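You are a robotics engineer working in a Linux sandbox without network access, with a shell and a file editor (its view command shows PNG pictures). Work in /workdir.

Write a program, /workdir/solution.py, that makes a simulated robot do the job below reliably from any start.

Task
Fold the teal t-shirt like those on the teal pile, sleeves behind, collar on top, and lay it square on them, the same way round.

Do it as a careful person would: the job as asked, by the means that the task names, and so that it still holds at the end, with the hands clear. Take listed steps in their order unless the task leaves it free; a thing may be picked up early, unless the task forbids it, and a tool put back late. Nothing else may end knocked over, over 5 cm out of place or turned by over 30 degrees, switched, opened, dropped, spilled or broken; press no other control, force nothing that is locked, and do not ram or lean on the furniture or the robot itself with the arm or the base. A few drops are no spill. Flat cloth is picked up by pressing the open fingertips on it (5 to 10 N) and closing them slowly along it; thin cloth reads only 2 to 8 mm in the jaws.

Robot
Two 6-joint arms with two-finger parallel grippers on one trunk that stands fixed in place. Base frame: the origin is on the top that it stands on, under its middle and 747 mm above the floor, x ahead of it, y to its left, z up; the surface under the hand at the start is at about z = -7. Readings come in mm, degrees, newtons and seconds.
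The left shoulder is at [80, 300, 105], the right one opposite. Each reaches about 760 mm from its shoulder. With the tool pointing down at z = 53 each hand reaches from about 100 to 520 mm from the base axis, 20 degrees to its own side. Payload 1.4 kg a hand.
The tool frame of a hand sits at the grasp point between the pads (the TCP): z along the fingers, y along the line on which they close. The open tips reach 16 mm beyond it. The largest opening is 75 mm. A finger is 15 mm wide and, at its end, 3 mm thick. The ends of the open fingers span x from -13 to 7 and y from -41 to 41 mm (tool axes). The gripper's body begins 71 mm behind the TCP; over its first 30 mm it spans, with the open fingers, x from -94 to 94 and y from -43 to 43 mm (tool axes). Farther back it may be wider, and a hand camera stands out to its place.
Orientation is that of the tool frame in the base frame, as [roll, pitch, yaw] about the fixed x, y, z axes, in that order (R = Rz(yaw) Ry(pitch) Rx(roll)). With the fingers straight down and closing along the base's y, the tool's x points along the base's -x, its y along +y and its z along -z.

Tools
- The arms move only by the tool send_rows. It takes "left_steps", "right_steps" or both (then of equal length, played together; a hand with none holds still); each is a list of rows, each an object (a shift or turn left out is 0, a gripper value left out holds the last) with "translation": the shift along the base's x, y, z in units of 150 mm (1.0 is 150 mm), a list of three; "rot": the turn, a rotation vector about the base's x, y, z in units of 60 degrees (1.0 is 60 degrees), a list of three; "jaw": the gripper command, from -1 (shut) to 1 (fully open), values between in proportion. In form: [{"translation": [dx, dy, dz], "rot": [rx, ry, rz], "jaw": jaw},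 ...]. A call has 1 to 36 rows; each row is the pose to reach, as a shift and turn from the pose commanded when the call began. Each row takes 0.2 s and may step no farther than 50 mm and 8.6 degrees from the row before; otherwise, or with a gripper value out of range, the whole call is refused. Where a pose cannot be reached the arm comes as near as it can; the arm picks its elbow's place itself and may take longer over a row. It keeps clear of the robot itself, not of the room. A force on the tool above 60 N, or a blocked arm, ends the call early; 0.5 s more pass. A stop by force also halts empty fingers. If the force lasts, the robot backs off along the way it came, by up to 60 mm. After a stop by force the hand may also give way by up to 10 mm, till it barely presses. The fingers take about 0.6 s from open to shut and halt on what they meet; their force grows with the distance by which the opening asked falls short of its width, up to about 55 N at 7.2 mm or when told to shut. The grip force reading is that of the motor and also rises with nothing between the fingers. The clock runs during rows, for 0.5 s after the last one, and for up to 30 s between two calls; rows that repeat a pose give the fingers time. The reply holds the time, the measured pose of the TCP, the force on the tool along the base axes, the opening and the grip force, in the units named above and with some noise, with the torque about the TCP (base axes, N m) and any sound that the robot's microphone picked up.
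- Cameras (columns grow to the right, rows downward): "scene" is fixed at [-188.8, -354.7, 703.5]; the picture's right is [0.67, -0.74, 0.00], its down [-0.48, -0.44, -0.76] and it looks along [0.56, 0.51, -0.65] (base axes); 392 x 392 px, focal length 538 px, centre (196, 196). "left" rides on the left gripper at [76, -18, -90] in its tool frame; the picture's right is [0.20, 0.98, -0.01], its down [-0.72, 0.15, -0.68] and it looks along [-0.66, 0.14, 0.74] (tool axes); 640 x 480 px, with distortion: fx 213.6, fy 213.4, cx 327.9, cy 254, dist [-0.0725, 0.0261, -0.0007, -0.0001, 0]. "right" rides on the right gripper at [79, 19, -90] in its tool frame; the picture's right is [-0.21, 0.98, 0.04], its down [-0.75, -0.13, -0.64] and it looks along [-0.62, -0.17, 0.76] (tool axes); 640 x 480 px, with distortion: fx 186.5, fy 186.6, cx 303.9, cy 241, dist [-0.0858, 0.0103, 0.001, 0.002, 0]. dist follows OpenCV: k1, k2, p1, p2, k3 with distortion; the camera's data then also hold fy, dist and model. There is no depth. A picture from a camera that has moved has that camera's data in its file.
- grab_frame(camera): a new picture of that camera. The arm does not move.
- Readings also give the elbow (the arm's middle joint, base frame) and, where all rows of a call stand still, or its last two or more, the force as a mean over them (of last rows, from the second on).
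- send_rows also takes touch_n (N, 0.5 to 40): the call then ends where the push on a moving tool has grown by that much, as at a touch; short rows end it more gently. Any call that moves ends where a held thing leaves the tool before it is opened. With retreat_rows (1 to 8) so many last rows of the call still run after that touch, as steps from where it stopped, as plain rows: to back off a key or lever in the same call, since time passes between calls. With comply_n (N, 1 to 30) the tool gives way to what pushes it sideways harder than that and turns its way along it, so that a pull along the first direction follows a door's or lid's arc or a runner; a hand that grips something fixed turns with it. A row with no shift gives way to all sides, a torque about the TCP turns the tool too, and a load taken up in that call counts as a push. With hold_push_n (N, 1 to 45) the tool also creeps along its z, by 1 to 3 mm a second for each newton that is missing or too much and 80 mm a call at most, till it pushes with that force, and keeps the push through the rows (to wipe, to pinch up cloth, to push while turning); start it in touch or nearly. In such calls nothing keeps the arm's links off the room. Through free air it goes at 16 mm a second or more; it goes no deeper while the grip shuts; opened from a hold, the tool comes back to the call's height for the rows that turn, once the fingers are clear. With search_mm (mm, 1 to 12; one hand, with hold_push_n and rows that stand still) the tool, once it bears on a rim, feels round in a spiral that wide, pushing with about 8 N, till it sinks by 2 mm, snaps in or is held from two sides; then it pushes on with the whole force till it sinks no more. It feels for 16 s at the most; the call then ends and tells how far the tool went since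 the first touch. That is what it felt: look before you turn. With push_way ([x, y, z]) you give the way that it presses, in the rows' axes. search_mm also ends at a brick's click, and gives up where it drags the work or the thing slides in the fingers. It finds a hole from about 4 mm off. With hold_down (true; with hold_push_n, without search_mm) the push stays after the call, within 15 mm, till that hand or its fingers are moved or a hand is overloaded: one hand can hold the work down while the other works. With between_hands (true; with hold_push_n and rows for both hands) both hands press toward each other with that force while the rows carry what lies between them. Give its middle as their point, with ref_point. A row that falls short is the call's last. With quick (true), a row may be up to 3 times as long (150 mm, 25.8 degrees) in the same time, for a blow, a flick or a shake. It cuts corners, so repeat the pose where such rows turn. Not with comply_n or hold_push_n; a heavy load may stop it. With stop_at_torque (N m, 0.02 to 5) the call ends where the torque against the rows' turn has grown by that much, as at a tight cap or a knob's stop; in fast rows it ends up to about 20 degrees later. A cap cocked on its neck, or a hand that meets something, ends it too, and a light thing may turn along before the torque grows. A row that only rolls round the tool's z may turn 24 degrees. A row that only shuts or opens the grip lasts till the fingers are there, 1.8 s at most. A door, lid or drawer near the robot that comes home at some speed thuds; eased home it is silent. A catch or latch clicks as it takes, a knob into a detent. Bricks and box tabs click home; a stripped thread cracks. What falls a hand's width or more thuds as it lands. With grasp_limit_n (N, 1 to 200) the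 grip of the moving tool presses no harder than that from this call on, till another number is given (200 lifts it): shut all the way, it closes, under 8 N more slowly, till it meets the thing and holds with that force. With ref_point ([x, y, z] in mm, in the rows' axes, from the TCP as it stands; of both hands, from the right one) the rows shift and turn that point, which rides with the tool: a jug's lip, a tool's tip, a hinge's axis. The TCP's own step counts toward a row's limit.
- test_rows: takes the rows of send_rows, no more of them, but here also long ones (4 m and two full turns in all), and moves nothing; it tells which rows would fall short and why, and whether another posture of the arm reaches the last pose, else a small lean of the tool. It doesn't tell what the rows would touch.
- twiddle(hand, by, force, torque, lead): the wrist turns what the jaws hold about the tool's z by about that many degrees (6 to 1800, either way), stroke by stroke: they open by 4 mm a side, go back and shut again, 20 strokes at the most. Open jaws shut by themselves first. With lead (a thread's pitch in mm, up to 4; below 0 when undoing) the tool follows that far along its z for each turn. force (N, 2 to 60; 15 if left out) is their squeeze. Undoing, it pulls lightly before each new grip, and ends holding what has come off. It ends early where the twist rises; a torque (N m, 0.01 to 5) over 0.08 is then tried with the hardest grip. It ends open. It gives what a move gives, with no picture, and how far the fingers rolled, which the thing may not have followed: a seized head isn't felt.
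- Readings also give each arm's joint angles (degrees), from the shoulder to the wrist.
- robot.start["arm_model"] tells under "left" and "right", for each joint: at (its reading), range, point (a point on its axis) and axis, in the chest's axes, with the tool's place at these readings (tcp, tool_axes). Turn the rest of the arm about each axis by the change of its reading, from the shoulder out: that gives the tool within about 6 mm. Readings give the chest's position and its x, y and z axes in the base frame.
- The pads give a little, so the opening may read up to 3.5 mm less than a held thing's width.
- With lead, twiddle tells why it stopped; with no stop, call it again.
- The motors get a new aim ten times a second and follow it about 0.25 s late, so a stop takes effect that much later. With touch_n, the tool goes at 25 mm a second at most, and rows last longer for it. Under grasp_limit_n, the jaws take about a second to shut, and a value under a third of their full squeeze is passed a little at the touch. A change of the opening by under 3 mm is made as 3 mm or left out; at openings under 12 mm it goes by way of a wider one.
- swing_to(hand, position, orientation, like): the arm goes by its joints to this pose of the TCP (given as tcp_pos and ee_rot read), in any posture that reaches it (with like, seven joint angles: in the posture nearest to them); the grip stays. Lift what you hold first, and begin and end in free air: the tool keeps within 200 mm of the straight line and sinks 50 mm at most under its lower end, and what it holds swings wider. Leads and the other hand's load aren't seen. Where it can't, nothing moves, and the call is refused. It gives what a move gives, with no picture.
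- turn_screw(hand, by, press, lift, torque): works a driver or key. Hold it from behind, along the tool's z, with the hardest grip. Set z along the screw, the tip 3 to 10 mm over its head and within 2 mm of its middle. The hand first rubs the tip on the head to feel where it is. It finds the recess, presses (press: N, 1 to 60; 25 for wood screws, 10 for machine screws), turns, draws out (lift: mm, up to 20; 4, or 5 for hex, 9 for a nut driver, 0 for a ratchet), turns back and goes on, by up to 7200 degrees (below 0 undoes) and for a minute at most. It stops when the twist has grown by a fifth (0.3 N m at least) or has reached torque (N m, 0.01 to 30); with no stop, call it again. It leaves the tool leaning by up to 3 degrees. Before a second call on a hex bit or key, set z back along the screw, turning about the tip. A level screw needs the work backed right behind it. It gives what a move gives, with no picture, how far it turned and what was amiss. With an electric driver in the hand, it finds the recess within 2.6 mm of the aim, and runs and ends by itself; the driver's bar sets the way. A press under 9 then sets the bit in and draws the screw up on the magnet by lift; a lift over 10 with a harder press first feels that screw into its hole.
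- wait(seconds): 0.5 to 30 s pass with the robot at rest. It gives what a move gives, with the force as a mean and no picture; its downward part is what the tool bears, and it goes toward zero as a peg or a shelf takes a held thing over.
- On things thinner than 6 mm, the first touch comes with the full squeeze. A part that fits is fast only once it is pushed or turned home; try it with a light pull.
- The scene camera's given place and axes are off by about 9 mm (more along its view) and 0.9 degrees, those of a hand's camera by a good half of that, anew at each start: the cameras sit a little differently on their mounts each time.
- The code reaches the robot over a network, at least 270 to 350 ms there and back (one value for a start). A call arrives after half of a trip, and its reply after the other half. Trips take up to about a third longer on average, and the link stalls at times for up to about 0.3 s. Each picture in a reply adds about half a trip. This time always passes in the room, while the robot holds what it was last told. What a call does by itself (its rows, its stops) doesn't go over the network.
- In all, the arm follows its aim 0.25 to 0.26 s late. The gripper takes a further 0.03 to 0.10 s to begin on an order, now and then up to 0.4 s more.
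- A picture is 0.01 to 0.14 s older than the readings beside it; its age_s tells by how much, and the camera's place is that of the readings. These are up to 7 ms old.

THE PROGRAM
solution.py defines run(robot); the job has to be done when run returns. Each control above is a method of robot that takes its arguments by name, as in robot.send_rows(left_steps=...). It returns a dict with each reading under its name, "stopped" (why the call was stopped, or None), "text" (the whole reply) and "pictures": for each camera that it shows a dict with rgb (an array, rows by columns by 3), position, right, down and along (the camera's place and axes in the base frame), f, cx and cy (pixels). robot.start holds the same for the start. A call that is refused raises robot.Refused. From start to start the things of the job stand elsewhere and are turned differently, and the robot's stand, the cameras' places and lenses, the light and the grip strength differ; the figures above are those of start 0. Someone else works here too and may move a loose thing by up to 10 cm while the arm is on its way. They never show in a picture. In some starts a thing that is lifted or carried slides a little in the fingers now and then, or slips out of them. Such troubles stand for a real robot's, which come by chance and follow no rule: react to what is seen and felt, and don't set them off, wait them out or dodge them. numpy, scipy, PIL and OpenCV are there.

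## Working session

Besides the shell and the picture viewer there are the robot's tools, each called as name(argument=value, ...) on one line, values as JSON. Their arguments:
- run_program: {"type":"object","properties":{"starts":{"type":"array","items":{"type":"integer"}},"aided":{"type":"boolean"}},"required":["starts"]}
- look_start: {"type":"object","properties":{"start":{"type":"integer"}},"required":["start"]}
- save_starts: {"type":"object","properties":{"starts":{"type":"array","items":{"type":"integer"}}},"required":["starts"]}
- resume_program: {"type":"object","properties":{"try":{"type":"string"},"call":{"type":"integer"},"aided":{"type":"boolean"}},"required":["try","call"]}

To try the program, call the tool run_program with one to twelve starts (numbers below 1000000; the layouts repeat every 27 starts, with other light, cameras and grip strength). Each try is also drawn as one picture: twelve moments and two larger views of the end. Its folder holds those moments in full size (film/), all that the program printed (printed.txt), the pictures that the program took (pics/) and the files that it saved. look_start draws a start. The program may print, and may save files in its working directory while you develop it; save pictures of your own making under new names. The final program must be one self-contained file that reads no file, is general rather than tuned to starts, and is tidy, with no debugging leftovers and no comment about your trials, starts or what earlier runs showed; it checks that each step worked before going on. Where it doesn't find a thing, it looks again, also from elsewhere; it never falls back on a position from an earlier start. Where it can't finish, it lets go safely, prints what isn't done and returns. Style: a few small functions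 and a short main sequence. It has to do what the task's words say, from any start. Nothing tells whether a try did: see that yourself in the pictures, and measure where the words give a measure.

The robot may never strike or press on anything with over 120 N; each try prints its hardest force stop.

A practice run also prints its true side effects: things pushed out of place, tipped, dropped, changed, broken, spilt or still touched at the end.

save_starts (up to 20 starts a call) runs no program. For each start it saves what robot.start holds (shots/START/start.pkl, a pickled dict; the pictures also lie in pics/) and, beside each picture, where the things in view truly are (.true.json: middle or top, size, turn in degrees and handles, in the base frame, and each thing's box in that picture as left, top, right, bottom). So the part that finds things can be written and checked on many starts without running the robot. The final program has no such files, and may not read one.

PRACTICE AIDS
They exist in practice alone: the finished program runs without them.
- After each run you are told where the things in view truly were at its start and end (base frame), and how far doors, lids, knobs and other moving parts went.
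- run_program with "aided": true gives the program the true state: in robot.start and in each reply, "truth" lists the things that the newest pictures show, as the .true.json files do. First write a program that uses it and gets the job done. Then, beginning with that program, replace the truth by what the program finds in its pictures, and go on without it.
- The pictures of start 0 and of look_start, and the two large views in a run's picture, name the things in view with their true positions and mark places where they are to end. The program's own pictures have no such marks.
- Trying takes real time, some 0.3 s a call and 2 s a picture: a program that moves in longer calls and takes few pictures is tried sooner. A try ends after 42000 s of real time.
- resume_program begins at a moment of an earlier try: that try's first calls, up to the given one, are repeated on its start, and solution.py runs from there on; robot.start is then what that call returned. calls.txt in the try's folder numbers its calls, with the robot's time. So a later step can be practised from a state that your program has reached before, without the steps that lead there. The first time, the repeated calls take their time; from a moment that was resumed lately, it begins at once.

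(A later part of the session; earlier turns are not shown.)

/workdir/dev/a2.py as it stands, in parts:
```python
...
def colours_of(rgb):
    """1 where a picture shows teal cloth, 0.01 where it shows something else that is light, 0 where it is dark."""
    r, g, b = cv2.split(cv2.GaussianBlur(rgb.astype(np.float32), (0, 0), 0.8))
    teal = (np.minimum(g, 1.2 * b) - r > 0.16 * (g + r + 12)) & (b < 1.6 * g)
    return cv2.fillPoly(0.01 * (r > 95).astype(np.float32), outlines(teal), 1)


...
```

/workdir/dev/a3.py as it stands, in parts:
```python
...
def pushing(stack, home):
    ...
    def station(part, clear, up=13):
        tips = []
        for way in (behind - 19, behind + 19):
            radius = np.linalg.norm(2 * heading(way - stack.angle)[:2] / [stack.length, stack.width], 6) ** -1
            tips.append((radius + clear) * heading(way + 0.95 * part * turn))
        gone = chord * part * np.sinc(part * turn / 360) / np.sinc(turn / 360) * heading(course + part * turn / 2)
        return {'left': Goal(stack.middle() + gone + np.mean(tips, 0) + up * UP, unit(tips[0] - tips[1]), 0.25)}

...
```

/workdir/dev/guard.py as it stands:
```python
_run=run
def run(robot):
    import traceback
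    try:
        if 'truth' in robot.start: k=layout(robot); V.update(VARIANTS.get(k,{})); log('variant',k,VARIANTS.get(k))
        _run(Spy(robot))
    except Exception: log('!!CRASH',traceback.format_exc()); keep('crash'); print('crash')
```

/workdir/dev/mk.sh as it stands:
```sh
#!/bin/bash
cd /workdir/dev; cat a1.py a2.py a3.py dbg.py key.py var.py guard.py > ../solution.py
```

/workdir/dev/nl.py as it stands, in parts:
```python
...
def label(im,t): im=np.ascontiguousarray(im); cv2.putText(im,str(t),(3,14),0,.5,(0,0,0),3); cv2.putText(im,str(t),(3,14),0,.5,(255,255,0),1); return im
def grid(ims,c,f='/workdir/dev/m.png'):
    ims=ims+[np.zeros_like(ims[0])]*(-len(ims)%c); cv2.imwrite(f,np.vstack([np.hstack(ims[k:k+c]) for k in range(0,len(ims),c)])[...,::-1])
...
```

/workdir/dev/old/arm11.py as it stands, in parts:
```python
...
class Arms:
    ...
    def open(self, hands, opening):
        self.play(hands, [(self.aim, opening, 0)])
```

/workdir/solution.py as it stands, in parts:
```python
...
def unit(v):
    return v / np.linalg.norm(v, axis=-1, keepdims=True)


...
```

run_program(starts=[42197,47734,960725,18991,677236,385966,749606,54107,936325,394969,777528,880028])

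```text
start 42197: the program ran to its end; ended at 316 s after 120 calls; force stops 0; side effects: none; picture: runs/037_start42197/film.png
truly, at the start (base frame, mm): teal t-shirt middle [324.0, -53.0, -4.0], its own corners (two of the hem, then the upper outer ends) [[555.0, -221.0, -4.0], [556.0, 112.0, -4.0], [210.0, 199.0, -3.0], [209.0, -305.0, -4.0]], the middle of its top edge [121.0, -52.0, -4.0], 100% lying open; folded teal t-shirt middle [454.0, 400.0, 24.0]; folded teal t-shirt middle [459.0, 393.0, 4.0]
truly, at the end (base frame, mm): teal t-shirt middle [483.0, 394.0, 34.0], its own corners (two of the hem, then the upper outer ends) [[399.0, 413.0, 26.0], [374.0, 417.0, 30.0], [451.0, 337.0, 32.0], [467.0, 446.0, 25.0]], the middle of its top edge [368.0, 402.0, 34.0], 27% lying open; folded teal t-shirt middle [468.0, 395.0, 17.0]; folded teal t-shirt middle [474.0, 390.0, 1.0]

start 47734: the program ran to its end; ended at 305 s after 119 calls; force stops 0; side effects: none; picture: runs/037_start47734/film.png
truly, at the start (base frame, mm): teal t-shirt middle [303.0, 36.0, -3.0], its own corners (two of the hem, then the upper outer ends) [[555.0, -98.0, -4.0], [453.0, 133.0, 5.0], [160.0, 274.0, -4.0], [222.0, -226.0, -4.0]], the middle of its top edge [103.0, 13.0, -4.0], 100% lying open; folded teal t-shirt middle [366.0, 373.0, 24.0]; folded teal t-shirt middle [374.0, 369.0, 4.0]
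truly, at the end (base frame, mm): teal t-shirt middle [370.0, 381.0, 36.0], its own corners (two of the hem, then the upper outer ends) [[278.0, 370.0, 29.0], [316.0, 397.0, 39.0], [375.0, 322.0, 34.0], [312.0, 406.0, 26.0]], the middle of its top edge [268.0, 363.0, 41.0], 25% lying open; folded teal t-shirt middle [371.0, 383.0, 17.0]; folded teal t-shirt middle [380.0, 382.0, 2.0]

start 960725: the program ran to its end; ended at 301 s after 119 calls; force stops 0; side effects: none; picture: runs/037_start960725/film.png
truly, at the start (base frame, mm): teal t-shirt middle [323.0, -125.0, 1.0], its own corners (two of the hem, then the upper outer ends) [[561.0, -282.0, 0.0], [548.0, 51.0, 1.0], [200.0, 123.0, 1.0], [218.0, -381.0, 1.0]], the middle of its top edge [121.0, -132.0, 0.0], 100% lying open; folded teal t-shirt middle [418.0, 244.0, 28.0]; folded teal t-shirt middle [425.0, 239.0, 8.0]
truly, at the end (base frame, mm): teal t-shirt middle [446.0, 255.0, 39.0], its own corners (two of the hem, then the upper outer ends) [[363.0, 238.0, 28.0], [346.0, 230.0, 29.0], [454.0, 190.0, 37.0], [427.0, 281.0, 31.0]], the middle of its top edge [341.0, 210.0, 36.0], 25% lying open; folded teal t-shirt middle [434.0, 248.0, 21.0]; folded teal t-shirt middle [442.0, 247.0, 6.0]

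start 18991: the program ran to its end; ended at 309 s after 119 calls; force stops 0; side effects: none; picture: runs/037_start18991/film.png
truly, at the start (base frame, mm): teal t-shirt middle [323.0, -27.0, -1.0], its own corners (two of the hem, then the upper outer ends) [[576.0, -159.0, -1.0], [529.0, 171.0, -1.0], [174.0, 207.0, 0.0], [247.0, -292.0, -1.0]], the middle of its top edge [123.0, -56.0, -1.0], 100% lying open; folded teal t-shirt middle [394.0, 439.0, 27.0]; folded teal t-shirt middle [398.0, 432.0, 7.0]
truly, at the end (base frame, mm): teal t-shirt middle [424.0, 432.0, 36.0], its own corners (two of the hem, then the upper outer ends) [[341.0, 456.0, 35.0], [319.0, 470.0, 31.0], [389.0, 382.0, 36.0], [403.0, 479.0, 25.0]], the middle of its top edge [315.0, 456.0, 35.0], 28% lying open; folded teal t-shirt middle [413.0, 440.0, 18.0]; folded teal t-shirt middle [419.0, 435.0, 4.0]

start 677236: the program ran to its end; ended at 319 s after 121 calls; force stops 0; side effects: none; picture: runs/037_start677236/film.png
truly, at the start (base frame, mm): teal t-shirt middle [317.0, 49.0, -5.0], its own corners (two of the hem, then the upper outer ends) [[575.0, -73.0, -5.0], [515.0, 254.0, -5.0], [159.0, 277.0, -4.0], [249.0, -219.0, -4.0]], the middle of its top edge [117.0, 13.0, -5.0], 100% lying open; folded teal t-shirt middle [326.0, 431.0, 23.0]; folded teal t-shirt middle [332.0, 425.0, 3.0]
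truly, at the end (base frame, mm): teal t-shirt middle [331.0, 428.0, 34.0], its own corners (two of the hem, then the upper outer ends) [[240.0, 427.0, 26.0], [226.0, 435.0, 29.0], [314.0, 370.0, 36.0], [292.0, 467.0, 23.0]], the middle of its top edge [219.0, 427.0, 37.0], 27% lying open; folded teal t-shirt middle [323.0, 434.0, 15.0]; folded teal t-shirt middle [331.0, 430.0, 0.0]

start 385966: the program ran to its end; ended at 312 s after 120 calls; force stops 0; side effects: none; picture: runs/037_start385966/film.png
truly, at the start (base frame, mm): teal t-shirt middle [304.0, -23.0, 1.0], its own corners (two of the hem, then the upper outer ends) [[544.0, -177.0, 1.0], [527.0, 156.0, 1.0], [177.0, 223.0, 1.0], [203.0, -280.0, 1.0]], the middle of its top edge [102.0, -33.0, 1.0], 100% lying open; folded teal t-shirt middle [391.0, 409.0, 29.0]; folded teal t-shirt middle [396.0, 403.0, 9.0]
truly, at the end (base frame, mm): teal t-shirt middle [391.0, 406.0, 40.0], its own corners (two of the hem, then the upper outer ends) [[311.0, 434.0, 30.0], [284.0, 437.0, 34.0], [373.0, 351.0, 38.0], [368.0, 447.0, 28.0]], the middle of its top edge [284.0, 426.0, 40.0], 27% lying open; folded teal t-shirt middle [388.0, 407.0, 21.0]; folded teal t-shirt middle [394.0, 403.0, 6.0]

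start 749606: the program ran to its end; ended at 273 s after 107 calls; force stops 0; side effects: none; picture: runs/037_start749606/film.png
truly, at the start (base frame, mm): teal t-shirt middle [296.0, 12.0, 1.0], its own corners (two of the hem, then the upper outer ends) [[388.0, -260.0, 0.0], [364.0, 16.0, 14.0], [365.0, 281.0, -1.0], [59.0, -120.0, 0.0]], the middle of its top edge [142.0, 134.0, 0.0], 96% lying open; folded teal t-shirt middle [593.0, 213.0, 28.0]; folded teal t-shirt middle [593.0, 205.0, 8.0]
truly, at the end (base frame, mm): teal t-shirt middle [590.0, 196.0, 39.0], its own corners (two of the hem, then the upper outer ends) [[494.0, 265.0, 31.0], [520.0, 242.0, 29.0], [538.0, 162.0, 27.0], [606.0, 254.0, 36.0]], the middle of its top edge [519.0, 278.0, 37.0], 25% lying open; folded teal t-shirt middle [595.0, 205.0, 19.0]; folded teal t-shirt middle [598.0, 196.0, 5.0]

start 54107: the program ran to its end; ended at 284 s after 108 calls; force stops 0; side effects: none; picture: runs/037_start54107/film.png
truly, at the start (base frame, mm): teal t-shirt middle [284.0, -21.0, -1.0], its own corners (two of the hem, then the upper outer ends) [[516.0, -187.0, -2.0], [516.0, 146.0, -1.0], [170.0, 231.0, -1.0], [170.0, -274.0, -1.0]], the middle of its top edge [82.0, -21.0, -2.0], 100% lying open; folded teal t-shirt middle [408.0, 431.0, 26.0]; folded teal t-shirt middle [416.0, 434.0, 6.0]
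truly, at the end (base frame, mm): teal t-shirt middle [416.0, 432.0, 37.0], its own corners (two of the hem, then the upper outer ends) [[369.0, 369.0, 28.0], [367.0, 358.0, 28.0], [460.0, 382.0, 40.0], [367.0, 419.0, 26.0]], the middle of its top edge [373.0, 326.0, 37.0], 26% lying open; folded teal t-shirt middle [406.0, 429.0, 18.0]; folded teal t-shirt middle [415.0, 435.0, 4.0]

start 936325: the program ran to its end; ended at 281 s after 106 calls; force stops 0; side effects: none; picture: runs/037_start936325/film.png
truly, at the start (base frame, mm): teal t-shirt middle [327.0, -19.0, 0.0], its own corners (two of the hem, then the upper outer ends) [[558.0, -187.0, 0.0], [560.0, 146.0, 0.0], [214.0, 234.0, 1.0], [211.0, -270.0, 1.0]], the middle of its top edge [125.0, -18.0, 0.0], 100% lying open; folded teal t-shirt middle [375.0, 420.0, 28.0]; folded teal t-shirt middle [372.0, 412.0, 8.0]
truly, at the end (base frame, mm): teal t-shirt middle [372.0, 413.0, 37.0], its own corners (two of the hem, then the upper outer ends) [[304.0, 496.0, 33.0], [326.0, 476.0, 31.0], [315.0, 400.0, 28.0], [397.0, 468.0, 37.0]], the middle of its top edge [321.0, 515.0, 38.0], 28% lying open; folded teal t-shirt middle [374.0, 420.0, 20.0]; folded teal t-shirt middle [372.0, 415.0, 5.0]

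start 394969: the program ran to its end; ended at 287 s after 108 calls; force stops 0; side effects: none; picture: runs/037_start394969/film.png
truly, at the start (base frame, mm): teal t-shirt middle [301.0, -10.0, 1.0], its own corners (two of the hem, then the upper outer ends) [[543.0, -157.0, 0.0], [515.0, 175.0, 0.0], [187.0, 121.0, 10.0], [200.0, -266.0, 0.0]], the middle of its top edge [103.0, -18.0, 0.0], 100% lying open; folded teal t-shirt middle [395.0, 347.0, 28.0]; folded teal t-shirt middle [401.0, 341.0, 8.0]
truly, at the end (base frame, mm): teal t-shirt middle [399.0, 329.0, 38.0], its own corners (two of the hem, then the upper outer ends) [[313.0, 339.0, 31.0], [303.0, 350.0, 32.0], [361.0, 272.0, 37.0], [387.0, 373.0, 27.0]], the middle of its top edge [289.0, 342.0, 39.0], 27% lying open; folded teal t-shirt middle [390.0, 334.0, 19.0]; folded teal t-shirt middle [397.0, 328.0, 5.0]

start 777528: the program ran to its end; ended at 286 s after 107 calls; force stops 0; side effects: none; picture: runs/037_start777528/film.png
truly, at the start (base frame, mm): teal t-shirt middle [392.0, -12.0, -2.0], its own corners (two of the hem, then the upper outer ends) [[638.0, -156.0, -2.0], [607.0, 175.0, -2.0], [254.0, 229.0, -1.0], [301.0, -273.0, -1.0]], the middle of its top edge [190.0, -30.0, -2.0], 100% lying open; folded teal t-shirt middle [357.0, 432.0, 26.0]; folded teal t-shirt middle [366.0, 433.0, 6.0]
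truly, at the end (base frame, mm): teal t-shirt middle [377.0, 428.0, 36.0], its own corners (two of the hem, then the upper outer ends) [[305.0, 398.0, 26.0], [274.0, 379.0, 37.0], [396.0, 371.0, 35.0], [324.0, 453.0, 32.0]], the middle of its top edge [289.0, 357.0, 38.0], 27% lying open; folded teal t-shirt middle [364.0, 428.0, 18.0]; folded teal t-shirt middle [372.0, 429.0, 3.0]

start 880028: the program ran to its end; ended at 353 s after 144 calls; force stops 0; side effects: none; picture: runs/037_start880028/film.png
truly, at the start (base frame, mm): teal t-shirt middle [301.0, -37.0, 0.0], its own corners (two of the hem, then the upper outer ends) [[526.0, -213.0, -1.0], [540.0, 120.0, 0.0], [197.0, 219.0, 0.0], [177.0, -285.0, 0.0]], the middle of its top edge [99.0, -29.0, -1.0], 100% lying open; folded teal t-shirt middle [463.0, 273.0, 27.0]; folded teal t-shirt middle [469.0, 267.0, 7.0]
truly, at the end (base frame, mm): teal t-shirt middle [466.0, 287.0, 37.0], its own corners (two of the hem, then the upper outer ends) [[382.0, 290.0, 30.0], [363.0, 295.0, 32.0], [449.0, 230.0, 38.0], [429.0, 329.0, 27.0]], the middle of its top edge [352.0, 289.0, 37.0], 27% lying open; folded teal t-shirt middle [455.0, 292.0, 19.0]; folded teal t-shirt middle [463.0, 287.0, 5.0]
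```

```bash
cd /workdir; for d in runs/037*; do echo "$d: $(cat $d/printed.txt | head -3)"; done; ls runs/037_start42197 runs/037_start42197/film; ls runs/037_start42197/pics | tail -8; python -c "
from PIL import Image; import glob
for f in ['runs/037_start42197/film.png']+sorted(glob.glob('runs/037_start42197/film/*.png'))[-3:]: print(f,Image.open(f).size)"
```

```text
runs/037_start18991: 
runs/037_start385966: 
runs/037_start394969: 
runs/037_start42197: 
runs/037_start47734: 
runs/037_start54107: 
runs/037_start677236: 
runs/037_start749606: 
runs/037_start777528: 
runs/037_start880028: 
runs/037_start936325: 
runs/037_start960725: 
runs/037_start42197:
calls.txt
film
film.png
pics
printed.txt
solution.py

runs/037_start42197/film:
00_0s.png
01_16s.png
02_27s.png
03_50s.png
04_103s.png
05_119s.png
06_143s.png
07_163s.png
08_202s.png
09_239s.png
10_272s.png
11_316s.png
143_left.json
143_left.png
144_right.json
144_right.png
146_left.json
146_left.png
147_right.json
147_right.png
runs/037_start42197/film.png (1280, 1000)
runs/037_start42197/film/09_239s.png (640, 400)
runs/037_start42197/film/10_272s.png (640, 400)
runs/037_start42197/film/11_316s.png (640, 400)
```

View /workdir/runs/037_start42197/film.png

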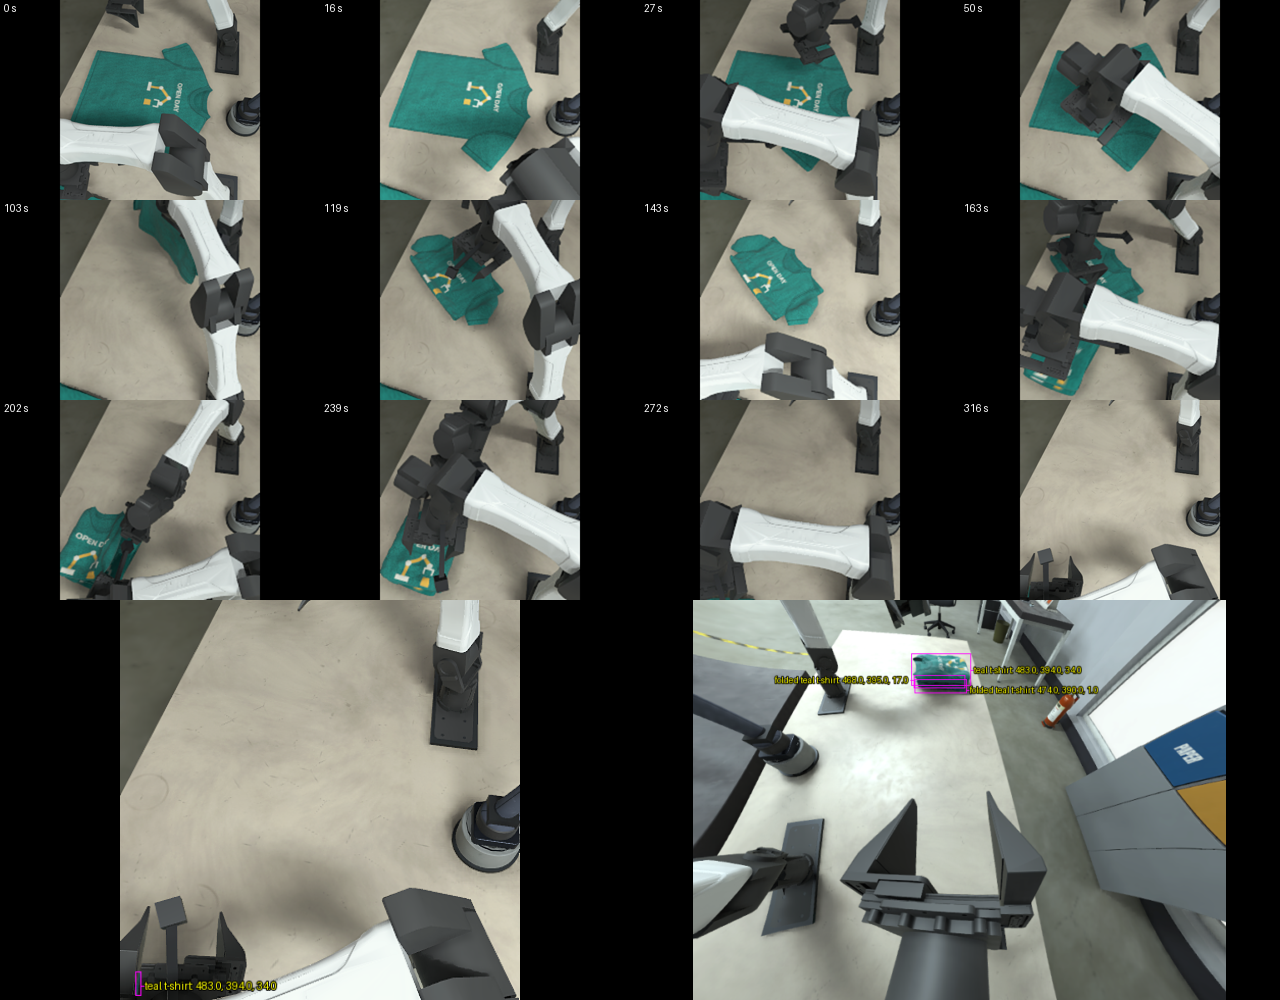

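```bash
cd /workdir/dev && export OMP_NUM_THREADS=1 && cat ../runs/037_start42197/pics/146_left.json | head -c 600; cat > v9.py <<'E'
"""crops of the last three left-hand pictures of each try of a run (no log needed)"""
exec(open('/workdir/dev/nl.py').read())
ims=[]
only=sys.argv[2:]
for d in sorted(glob.glob(f'/workdir/runs/{int(sys.argv[1]):03d}_start*')):
    if only and d.split('start')[-1] not in only: continue
    for f in sorted(glob.glob(d+'/pics/*_left.png'),key=lambda f:int(os.path.basename(f).split('_')[0]))[-3:]:
        rgb=cv2.imread(f)[...,::-1]; m=(colours_of(rgb)>.5).astype(np.uint8); n,lab,st,c=cv2.connectedComponentsWithStats(m)
        k=1+st[1:,4].argmax(); x,y,w,h,_=st[k]; r=max(w,h)/2+12; s=210/(2*r)
        A=np.array([[s,0,105-s*(x+w/2)],[0,s,105-s*(y+h/2)]]); im=cv2.warpAffine(rgb,A,(210,210),flags=cv2.INTER_CUBIC)
        ims.append(label((255*(im/255)**.75).astype(np.uint8),d.split('start')[-1]))
grid(ims,6)
E
python v9.py 37
```

```text
{"position": [396.5, 290.7, 305.9], "right": [-0.9347, -0.2239, -0.2758], "down": [-0.3547, 0.6332, 0.6879], "along": [0.0205, 0.7408, -0.6713], "f": 230.0, "cx": 330.1, "cy": 235.3, "fy": 229.4, "dist": [-0.1497, 0.0355, -0.0009, 0.0009, 0], "model": "radial", "age_s": 0.02}
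```

View /workdir/dev/m.png

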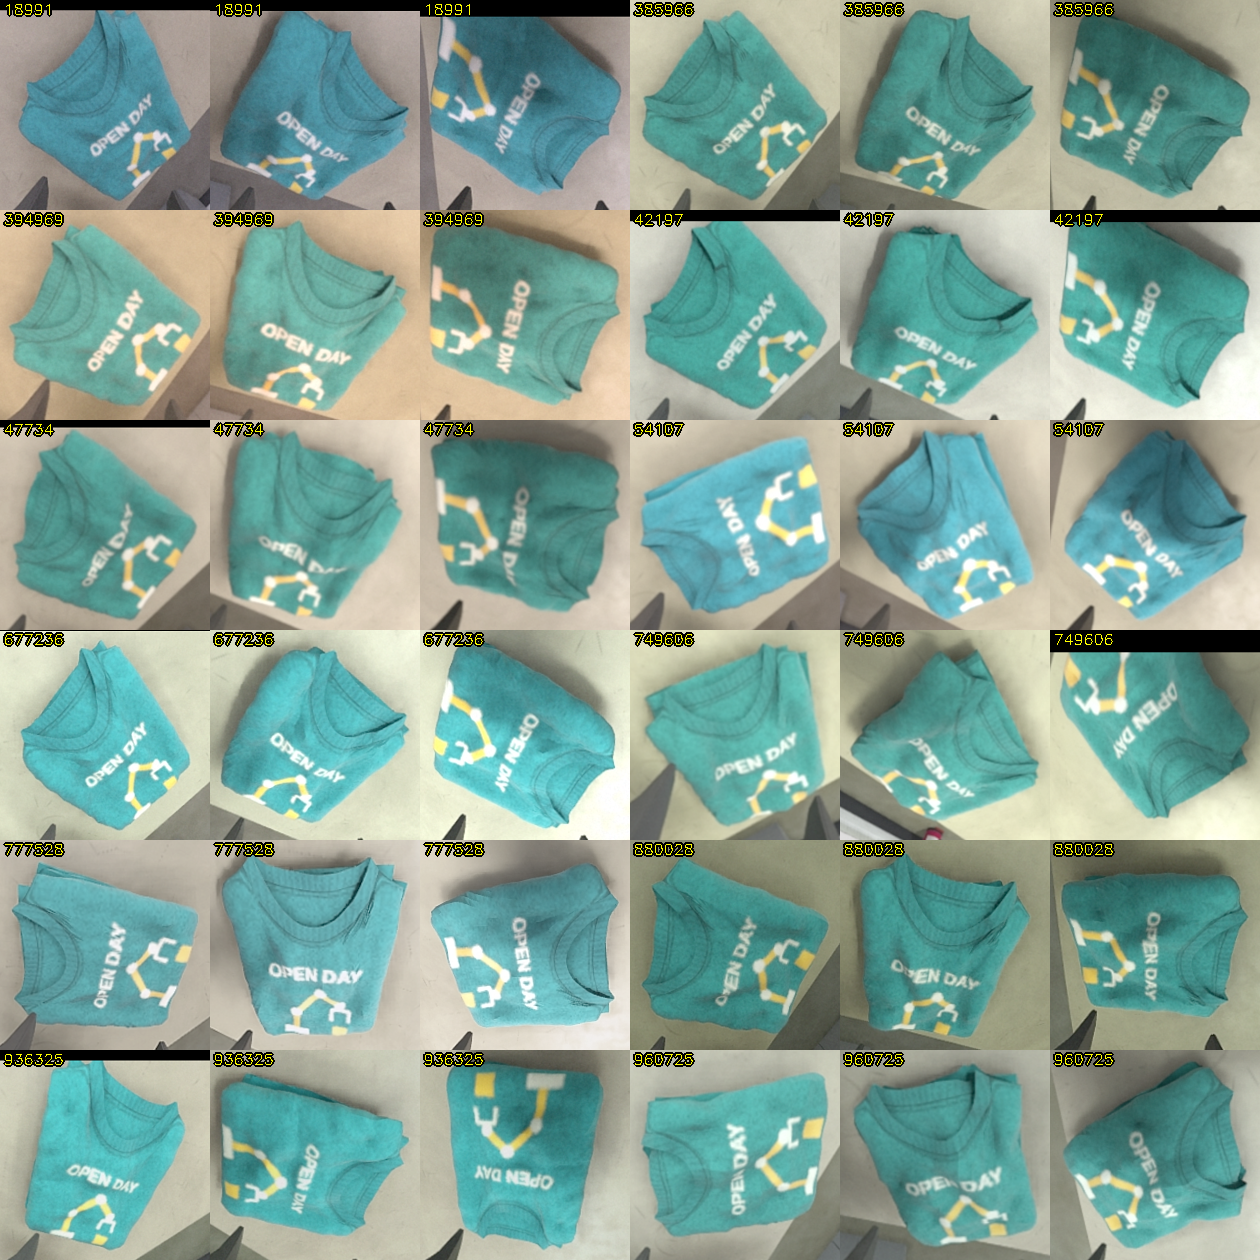

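```bash
cd /workdir/dev && export OMP_NUM_THREADS=1 && cat > v10.py <<'E'
"""crops of the last n left-hand pictures of some tries: RUN n starts"""
exec(open('/workdir/dev/nl.py').read())
ims=[]; n=int(sys.argv[2]); S=1260//min(n,6)
for i in sys.argv[3:]:
    d=f'/workdir/runs/{int(sys.argv[1]):03d}_start{i}'
    for f in sorted(glob.glob(d+'/pics/*_left.png'),key=lambda f:int(os.path.basename(f).split('_')[0]))[-n:]:
        rgb=cv2.imread(f)[...,::-1]; m=(colours_of(rgb)>.5).astype(np.uint8); _,lab,st,c=cv2.connectedComponentsWithStats(m)
        k=1+st[1:,4].argmax(); x,y,w,h,_=st[k]; r=max(w,h)/2+12; s=S/(2*r)
        A=np.array([[s,0,S/2-s*(x+w/2)],[0,s,S/2-s*(y+h/2)]]); im=cv2.warpAffine(rgb,A,(S,S),flags=cv2.INTER_CUBIC)
        ims.append(label((255*(im/255)**.75).astype(np.uint8),i+' '+os.path.basename(f)[:3]))
grid(ims,min(n,6))
E
python v10.py 37 12 47734 749606 960725
```

```text
(no output)
```

View /workdir/dev/m.png

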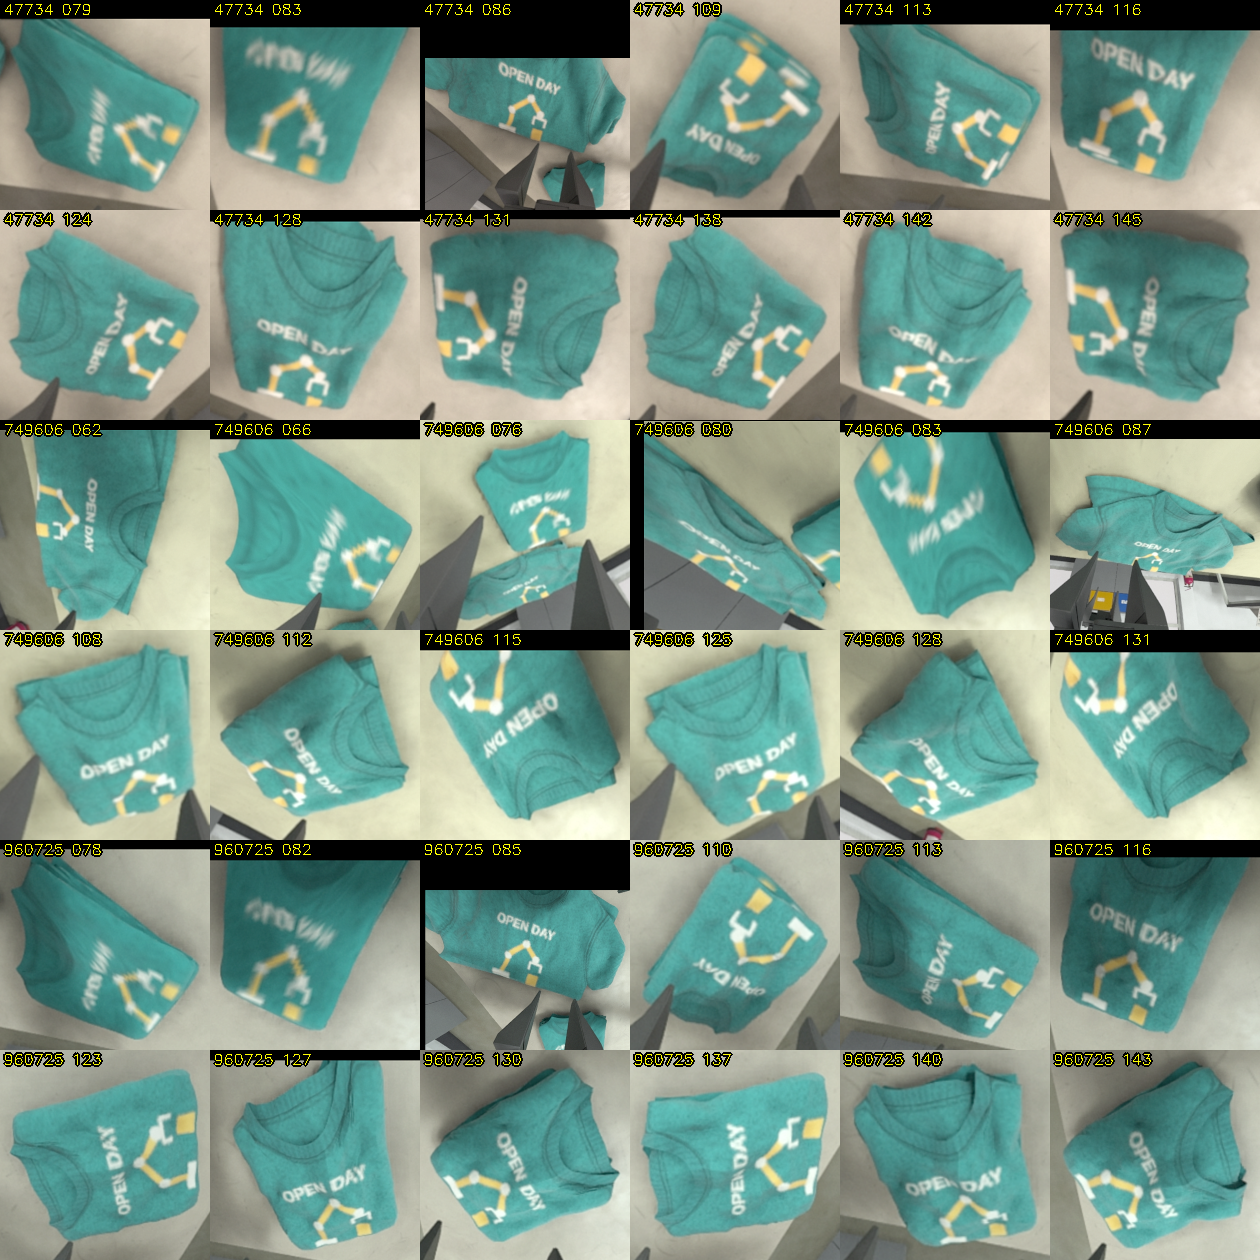

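```bash
cd /workdir/dev && export OMP_NUM_THREADS=1 && cat t53.py && for r in 28 29 32 35; do python t53.py $r; done | cut -c1-150; cat mkres.py r.sh
```

```text
"""push back: effect on the top shirt, and commanded vs achieved"""
exec(open('/workdir/dev/nl.py').read())
for R in sys.argv[1:]:
  for i,L in runs(R):
    E=[e for e in L if e['tag'] in('end','back')]
    if len(E)<2: continue
    o=[]
    for e in (E[0],E[-1]):
        K=Piece(*e['stack']); t=tshirt(e); P=tpiles(e)
        o.append(I(np.ravel(K.own(np.array(t['centre'])))-np.ravel(K.own(np.array(P[0]['centre']))))+f" {t['top_z']-K.z:.0f} {t['lies_open']:.2f}" if t and P else '-')
    pile=Piece(*[e for e in L if e['tag']=='near'][-1]['near']); home=Piece(*entry(L,'plan')['pile']); S=[Piece(*e['stack']) for e in E]
    home=S[0].moved(home.at(*pile.own(S[0].middle())),S[0].angle+home.angle-pile.angle); m=[]
    for a,b in zip(S,S[1:]):
        w=home.middle()-a.middle(); g=b.middle()-a.middle()
        m.append(f"{np.linalg.norm(w):.0f}@{wrapped(bearing(w)-a.angle):.0f},{home.angle-a.angle:.0f}>{np.linalg.norm(g):.0f}{wrapped(bearing(g)-bearing(w)):+.0f},{b.angle-a.angle:.0f}")
    print(i,' > '.join(o).ljust(36),'|',' | '.join(m),'| left',I(S[-1].offset(home)))
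1890 (11,-8) 61 0.29 > (10,-9) 60 0.28    | 156@0,-83>165+10,-59 | 28@-45,-24>43+5,-13 | left (16,11)
1892 (19,-10) 58 0.28 > (17,-12) 61 0.28  | 160@-21,-86>202+30,-36 | 103@-84,-50>132+19,-22 | 48@-179,-28>26-4,-22 | left (22,6)
1893 (13,-9) 65 0.28 > (13,-11) 65 0.27   | 331@-3,-56>333+8,-30 | 45@-62,-27>66+11,-13 | left (24,13)
1894 (12,-14) 53 0.29 > (12,-15) 54 0.29  | 233@12,-89>226+5,-81 | left (22,7)
1896 (6,-9) 57 0.29 > (6,-10) 60 0.28     | 299@11,-79>279+2,-73 | left (23,6)
1897 (21,-11) 51 0.29 > (22,-11) 52 0.29  | 185@2,-65>170-5,-73 | left (22,8)
1899 (11,-10) 69 0.26 > (10,-13) 70 0.26  | 253@11,-31>244-4,-36 | left (19,5)
1901 (4,-8) 62 0.29 > (6,-9) 62 0.29      | 105@-31,-66>107-4,-50 | left (7,15)
1904 (-4,-6) 61 0.27 > (-4,-5) 61 0.27    | 285@7,-55>250+6,-48 | 46@17,-8>69-5,-2 | left (23,6)
1905 (16,-11) 56 0.29 > (17,-12) 56 0.28  | 214@-1,-64>196-6,-76 | 28@119,12>23-18,6 | left (9,6)
1910 (10,-6) 56 0.27 > (8,-6) 57 0.27     | 271@11,-81>236+1,-79 | 36@84,-2>39+11,7 | left (8,9)
1912 (3,-18) 49 0.31 > (1,-19) 50 0.30    | 260@11,-89>260+9,-68 | 42@-5,-21>36-6,-20 | left (8,1)
1917 (9,-2) 60 0.29 > (9,-4) 61 0.28      | 160@-2,-83>185+15,-55 | 52@-58,-28>65+14,-14 | left (19,14)
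1920 (4,-9) 61 0.29 > (5,-10) 61 0.29     | 329@-7,-60>299+8,-47 | 53@-13,-13>66-4,-9 | left (14,4)
1921 (4,-5) 60 0.27 > (4,-4) 62 0.27      | 243@8,-89>243+4,-79 | left (16,10)
1922 (2,-12) 57 0.28 > (2,-9) 62 0.26     | 245@60,11>246-1,14 | left (4,4)
1923 (2,1) 61 0.28 > (2,1) 61 0.28        | 315@10,-77>320+12,-47 | 64@-31,-29>68+2,-24 | left (4,6)
1926 (10,-2) 63 0.28 > (9,-2) 63 0.28     | 262@8,-30>269+1,-27 | left (8,3)
1928 (12,-10) 59 0.28 > (12,-9) 60 0.28   | 104@-32,-67>107-5,-56 | left (9,12)
1931 (15,-11) 61 0.28 > (16,-14) 62 0.28  | 295@1,-56>283-2,-60 | left (17,4)
1932 (7,-1) 59 0.28 > (6,-2) 58 0.28      | 228@7,-68>209-2,-75 | left (21,8)
1936 (3,-7) 61 0.29 > (2,-7) 61 0.29      | 245@157,-6>224+3,9 | left (24,15)
1939 (-0,-9) 58 0.28 > (1,-13) 58 0.28    | 269@14,-89>249+8,-72 | 42@29,-17>49-18,-20 | left (16,3)
1944 (10,-5) 60 0.25 > (10,-4) 61 0.25    | 183@-2,-84>186+7,-60 | 24@-36,-25>50-5,-14 | 26@149,-11>11+8,-3 | left (15,7)
1945 (9,-2) 62 0.26 > (9,-3) 63 0.25      | 225@8,-94>183-0,-94 | 42@102,-0>47-3,5 | left (5,6)
1947 (8,-6) 63 0.25 > (8,-6) 67 0.25      | 332@-6,-58>315-2,-76 | 20@100,19>36+13,11 | left (18,8)
1948 (7,-4) 56 0.27 > (5,-3) 57 0.27      | 298@5,-92>307+6,-67 | 35@-30,-25>39+13,-15 | left (9,10)
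1951 (6,-9) 65 0.24 > (5,-9) 66 0.24      | 193@7,-66>162-7,-73 | 37@111,7>58-2,4 | left (21,3)
1953 (7,-1) 66 0.25 > (7,-1) 67 0.25      | 264@20,-31>258-0,-28 | left (6,3)
1955 (8,-3) 60 0.27 > (8,-5) 61 0.27      | 83@-0,-66>76+23,-35 | 33@-31,-30>50-3,-16 | left (17,14)
1956 (11,-6) 52 0.29 > (11,-5) 54 0.28    | 157@-5,-65>171+18,-33 | 54@-68,-32>72+18,-17 | 26@-175,-15>30-47,-15 | left (23,0)
1958 (7,-2) 60 0.27 > (5,-3) 59 0.27      | 281@11,-50>278+3,-45 | left (13,5)
1959 (4,4) 75 0.26 > (3,2) 75 0.26        | 229@9,-67>197+2,-72 | 33@68,5>45+4,7 | left (13,2)
1966 (-2,-7) 53 0.27 > (-1,-6) 53 0.27    | 254@13,-89>232+2,-79 | left (24,10)
2000 (7,-2) 60 0.27 > (7,-2) 62 0.26      | 176@6,-85>193+14,-58 | 50@-39,-26>55+9,-15 | left (10,11)
2003 (-3,-8) 58 0.28 > (-2,-6) 62 0.26    | 243@49,-2>234-2,2 | left (12,4)
2006 (9,-2) 59 0.27 > (8,-1) 59 0.27      | 239@2,-78>260+8,-65 | 42@-49,-12>36+8,-7 | left (8,6)
2008 (3,-4) 58 0.28 > (-2,-2) 57 0.27     | 265@-2,-102>298+12,-75 | 68@-39,-27>77+11,-16 | left (16,11)
2011 (4,2) 61 0.25 > (4,0) 61 0.25        | 184@14,-77>215+11,-51 | 50@-58,-26>54+18,-13 | left (17,12)
2015 (11,-3) 54 0.28 > (9,-3) 57 0.27     | 111@-22,-78>140+39,-32 | 89@-78,-46>104+20,-19 | 36@-162,-26>53+29,-16 | 27@103,-10>51+6,-5 | left (24,5)
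2016 (9,-1) 57 0.27 > (9,-6) 60 0.26      | 226@-25,-79>265+7,-59 | 50@-103,-20>58+11,-15 | left (13,6)
2017 (6,-8) 58 0.28 > (6,-7) 64 0.27      | 241@157,-7>222+4,12 | 26@108,-19>27+21,-5 | left (10,14)
2021 (11,-5) 62 0.27 > (10,-5) 63 0.27    | 238@-5,-90>268+11,-66 | 56@-56,-24>60+19,-13 | left (20,11)
2023 (4,1) 57 0.26 > (3,0) 57 0.26        | 208@20,-63>222+4,-68 | left (20,5)
2024 (10,-2) 59 0.25 > (7,-2) 60 0.25     | 265@2,-14>275+0,-11 | left (11,2)
"""mkres.py RUN START body.py: solution.py for resume_program, with the logged model and pieces"""
exec(open('/workdir/dev/nl.py').read())
(i,L),=runs(sys.argv[1],[int(sys.argv[2])]); p=entry(L,'plan')
K={k:[float(x) for x in p[k]] for k in ('shirt','pile','near','half')}
for tag,k in (('half','half'),('near','near'),('end','stack')):
    if entry(L,tag): K[k+'2']=[float(x) for x in entry(L,tag)[k]]
s=''.join(open(f'/workdir/dev/{f}.py').read() for f in ('a1','a2','a3','dbg'))
s+=f"\nK={{k:Piece(*v) for k,v in {K}.items()}}; ERR[0]=np.array({p['errors'].tolist()})\n"+open(sys.argv[3]).read()
s+="""
def run(robot):
    import traceback
    try: arms=Arms(Spy(robot)); arms.model=Model(ERR[0]); body(arms)
    except Exception: log(traceback.format_exc()); print('crash')
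"""
open('/workdir/solution.py','w').write(s)
#!/bin/bash
# r.sh RUN START "V dict"
cd /workdir/dev; (echo "V=$3"; cat b3.py) > /tmp/b.py; python3 mkres.py $1 $2 /tmp/b.py
```

```bash
cd /workdir/dev && cp ../solution.py old/final_037.py && python - <<'E'
s=open('a3.py').read()
for a,b in [("up=13","up=16"),("unit(tips[0] - tips[1]), 0.25)","unit(tips[0] - tips[1]), 0.52)")]:
    assert s.count(a)==1; s=s.replace(a,b)
open('a3.py','w').write(s)
E
cat fk.sh; export OMP_NUM_THREADS=1; timeout 560 ./fk.sh 5 3 11 19 2>&1 | grep -v PILE | cut -c1-200 | tail -30
```

```text
#!/bin/bash
cd /workdir/dev; ./mk.sh; export OMP_NUM_THREADS=1 OPENBLAS_NUM_THREADS=1; A=("$@"); n=$(( (${#A[@]}+1)/2 ))
python3 fake.py ${A[@]:0:$n} > /tmp/a 2>&1 & python3 fake.py ${A[@]:$n} > /tmp/b 2>&1; wait; cat /tmp/a /tmp/b
19 sim 248 cpu 39 (378,412,-70) (395,180,-70) (390,-135,-28) -1 (0,54,93) (9,5,1,2,2,2)
```

```bash
cd /workdir/dev && cat /tmp/a /tmp/b | cut -c1-300; ./mk.sh; python -c "
print([2160+27*k+l for k,l in enumerate([5,5,5,3,3,11,11,19,19,25,25,0])])"
```

```text
5 sim 253 cpu 18 (598,207,-51) (370,180,-51) (390,-105,-42) -1 (0,42,143) (7,59,1,8,8,34) 106s:PILE-11l4
3 sim 258 cpu 34 (426,491,26) (370,180,80) (390,-135,42) 1 (0,36,51) (17,40,1,2,9,8) 143s:PILE-7l4 144s:PILE-14l4 149s:PILE-10l4
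11 sim 244 cpu 54 (426,245,8) (420,180,80) (375,-135,42) 1 (0,36,28) (26,10,1,2,9,8) 139s:PILE-5l4 140s:PILE-30l4 145s:PILE-23l4
19 sim 248 cpu 39 (378,412,-70) (395,180,-70) (390,-135,-28) -1 (0,54,93) (9,5,1,2,2,2)
[2165, 2192, 2219, 2244, 2271, 2306, 2333, 2368, 2395, 2428, 2455, 2457]
```

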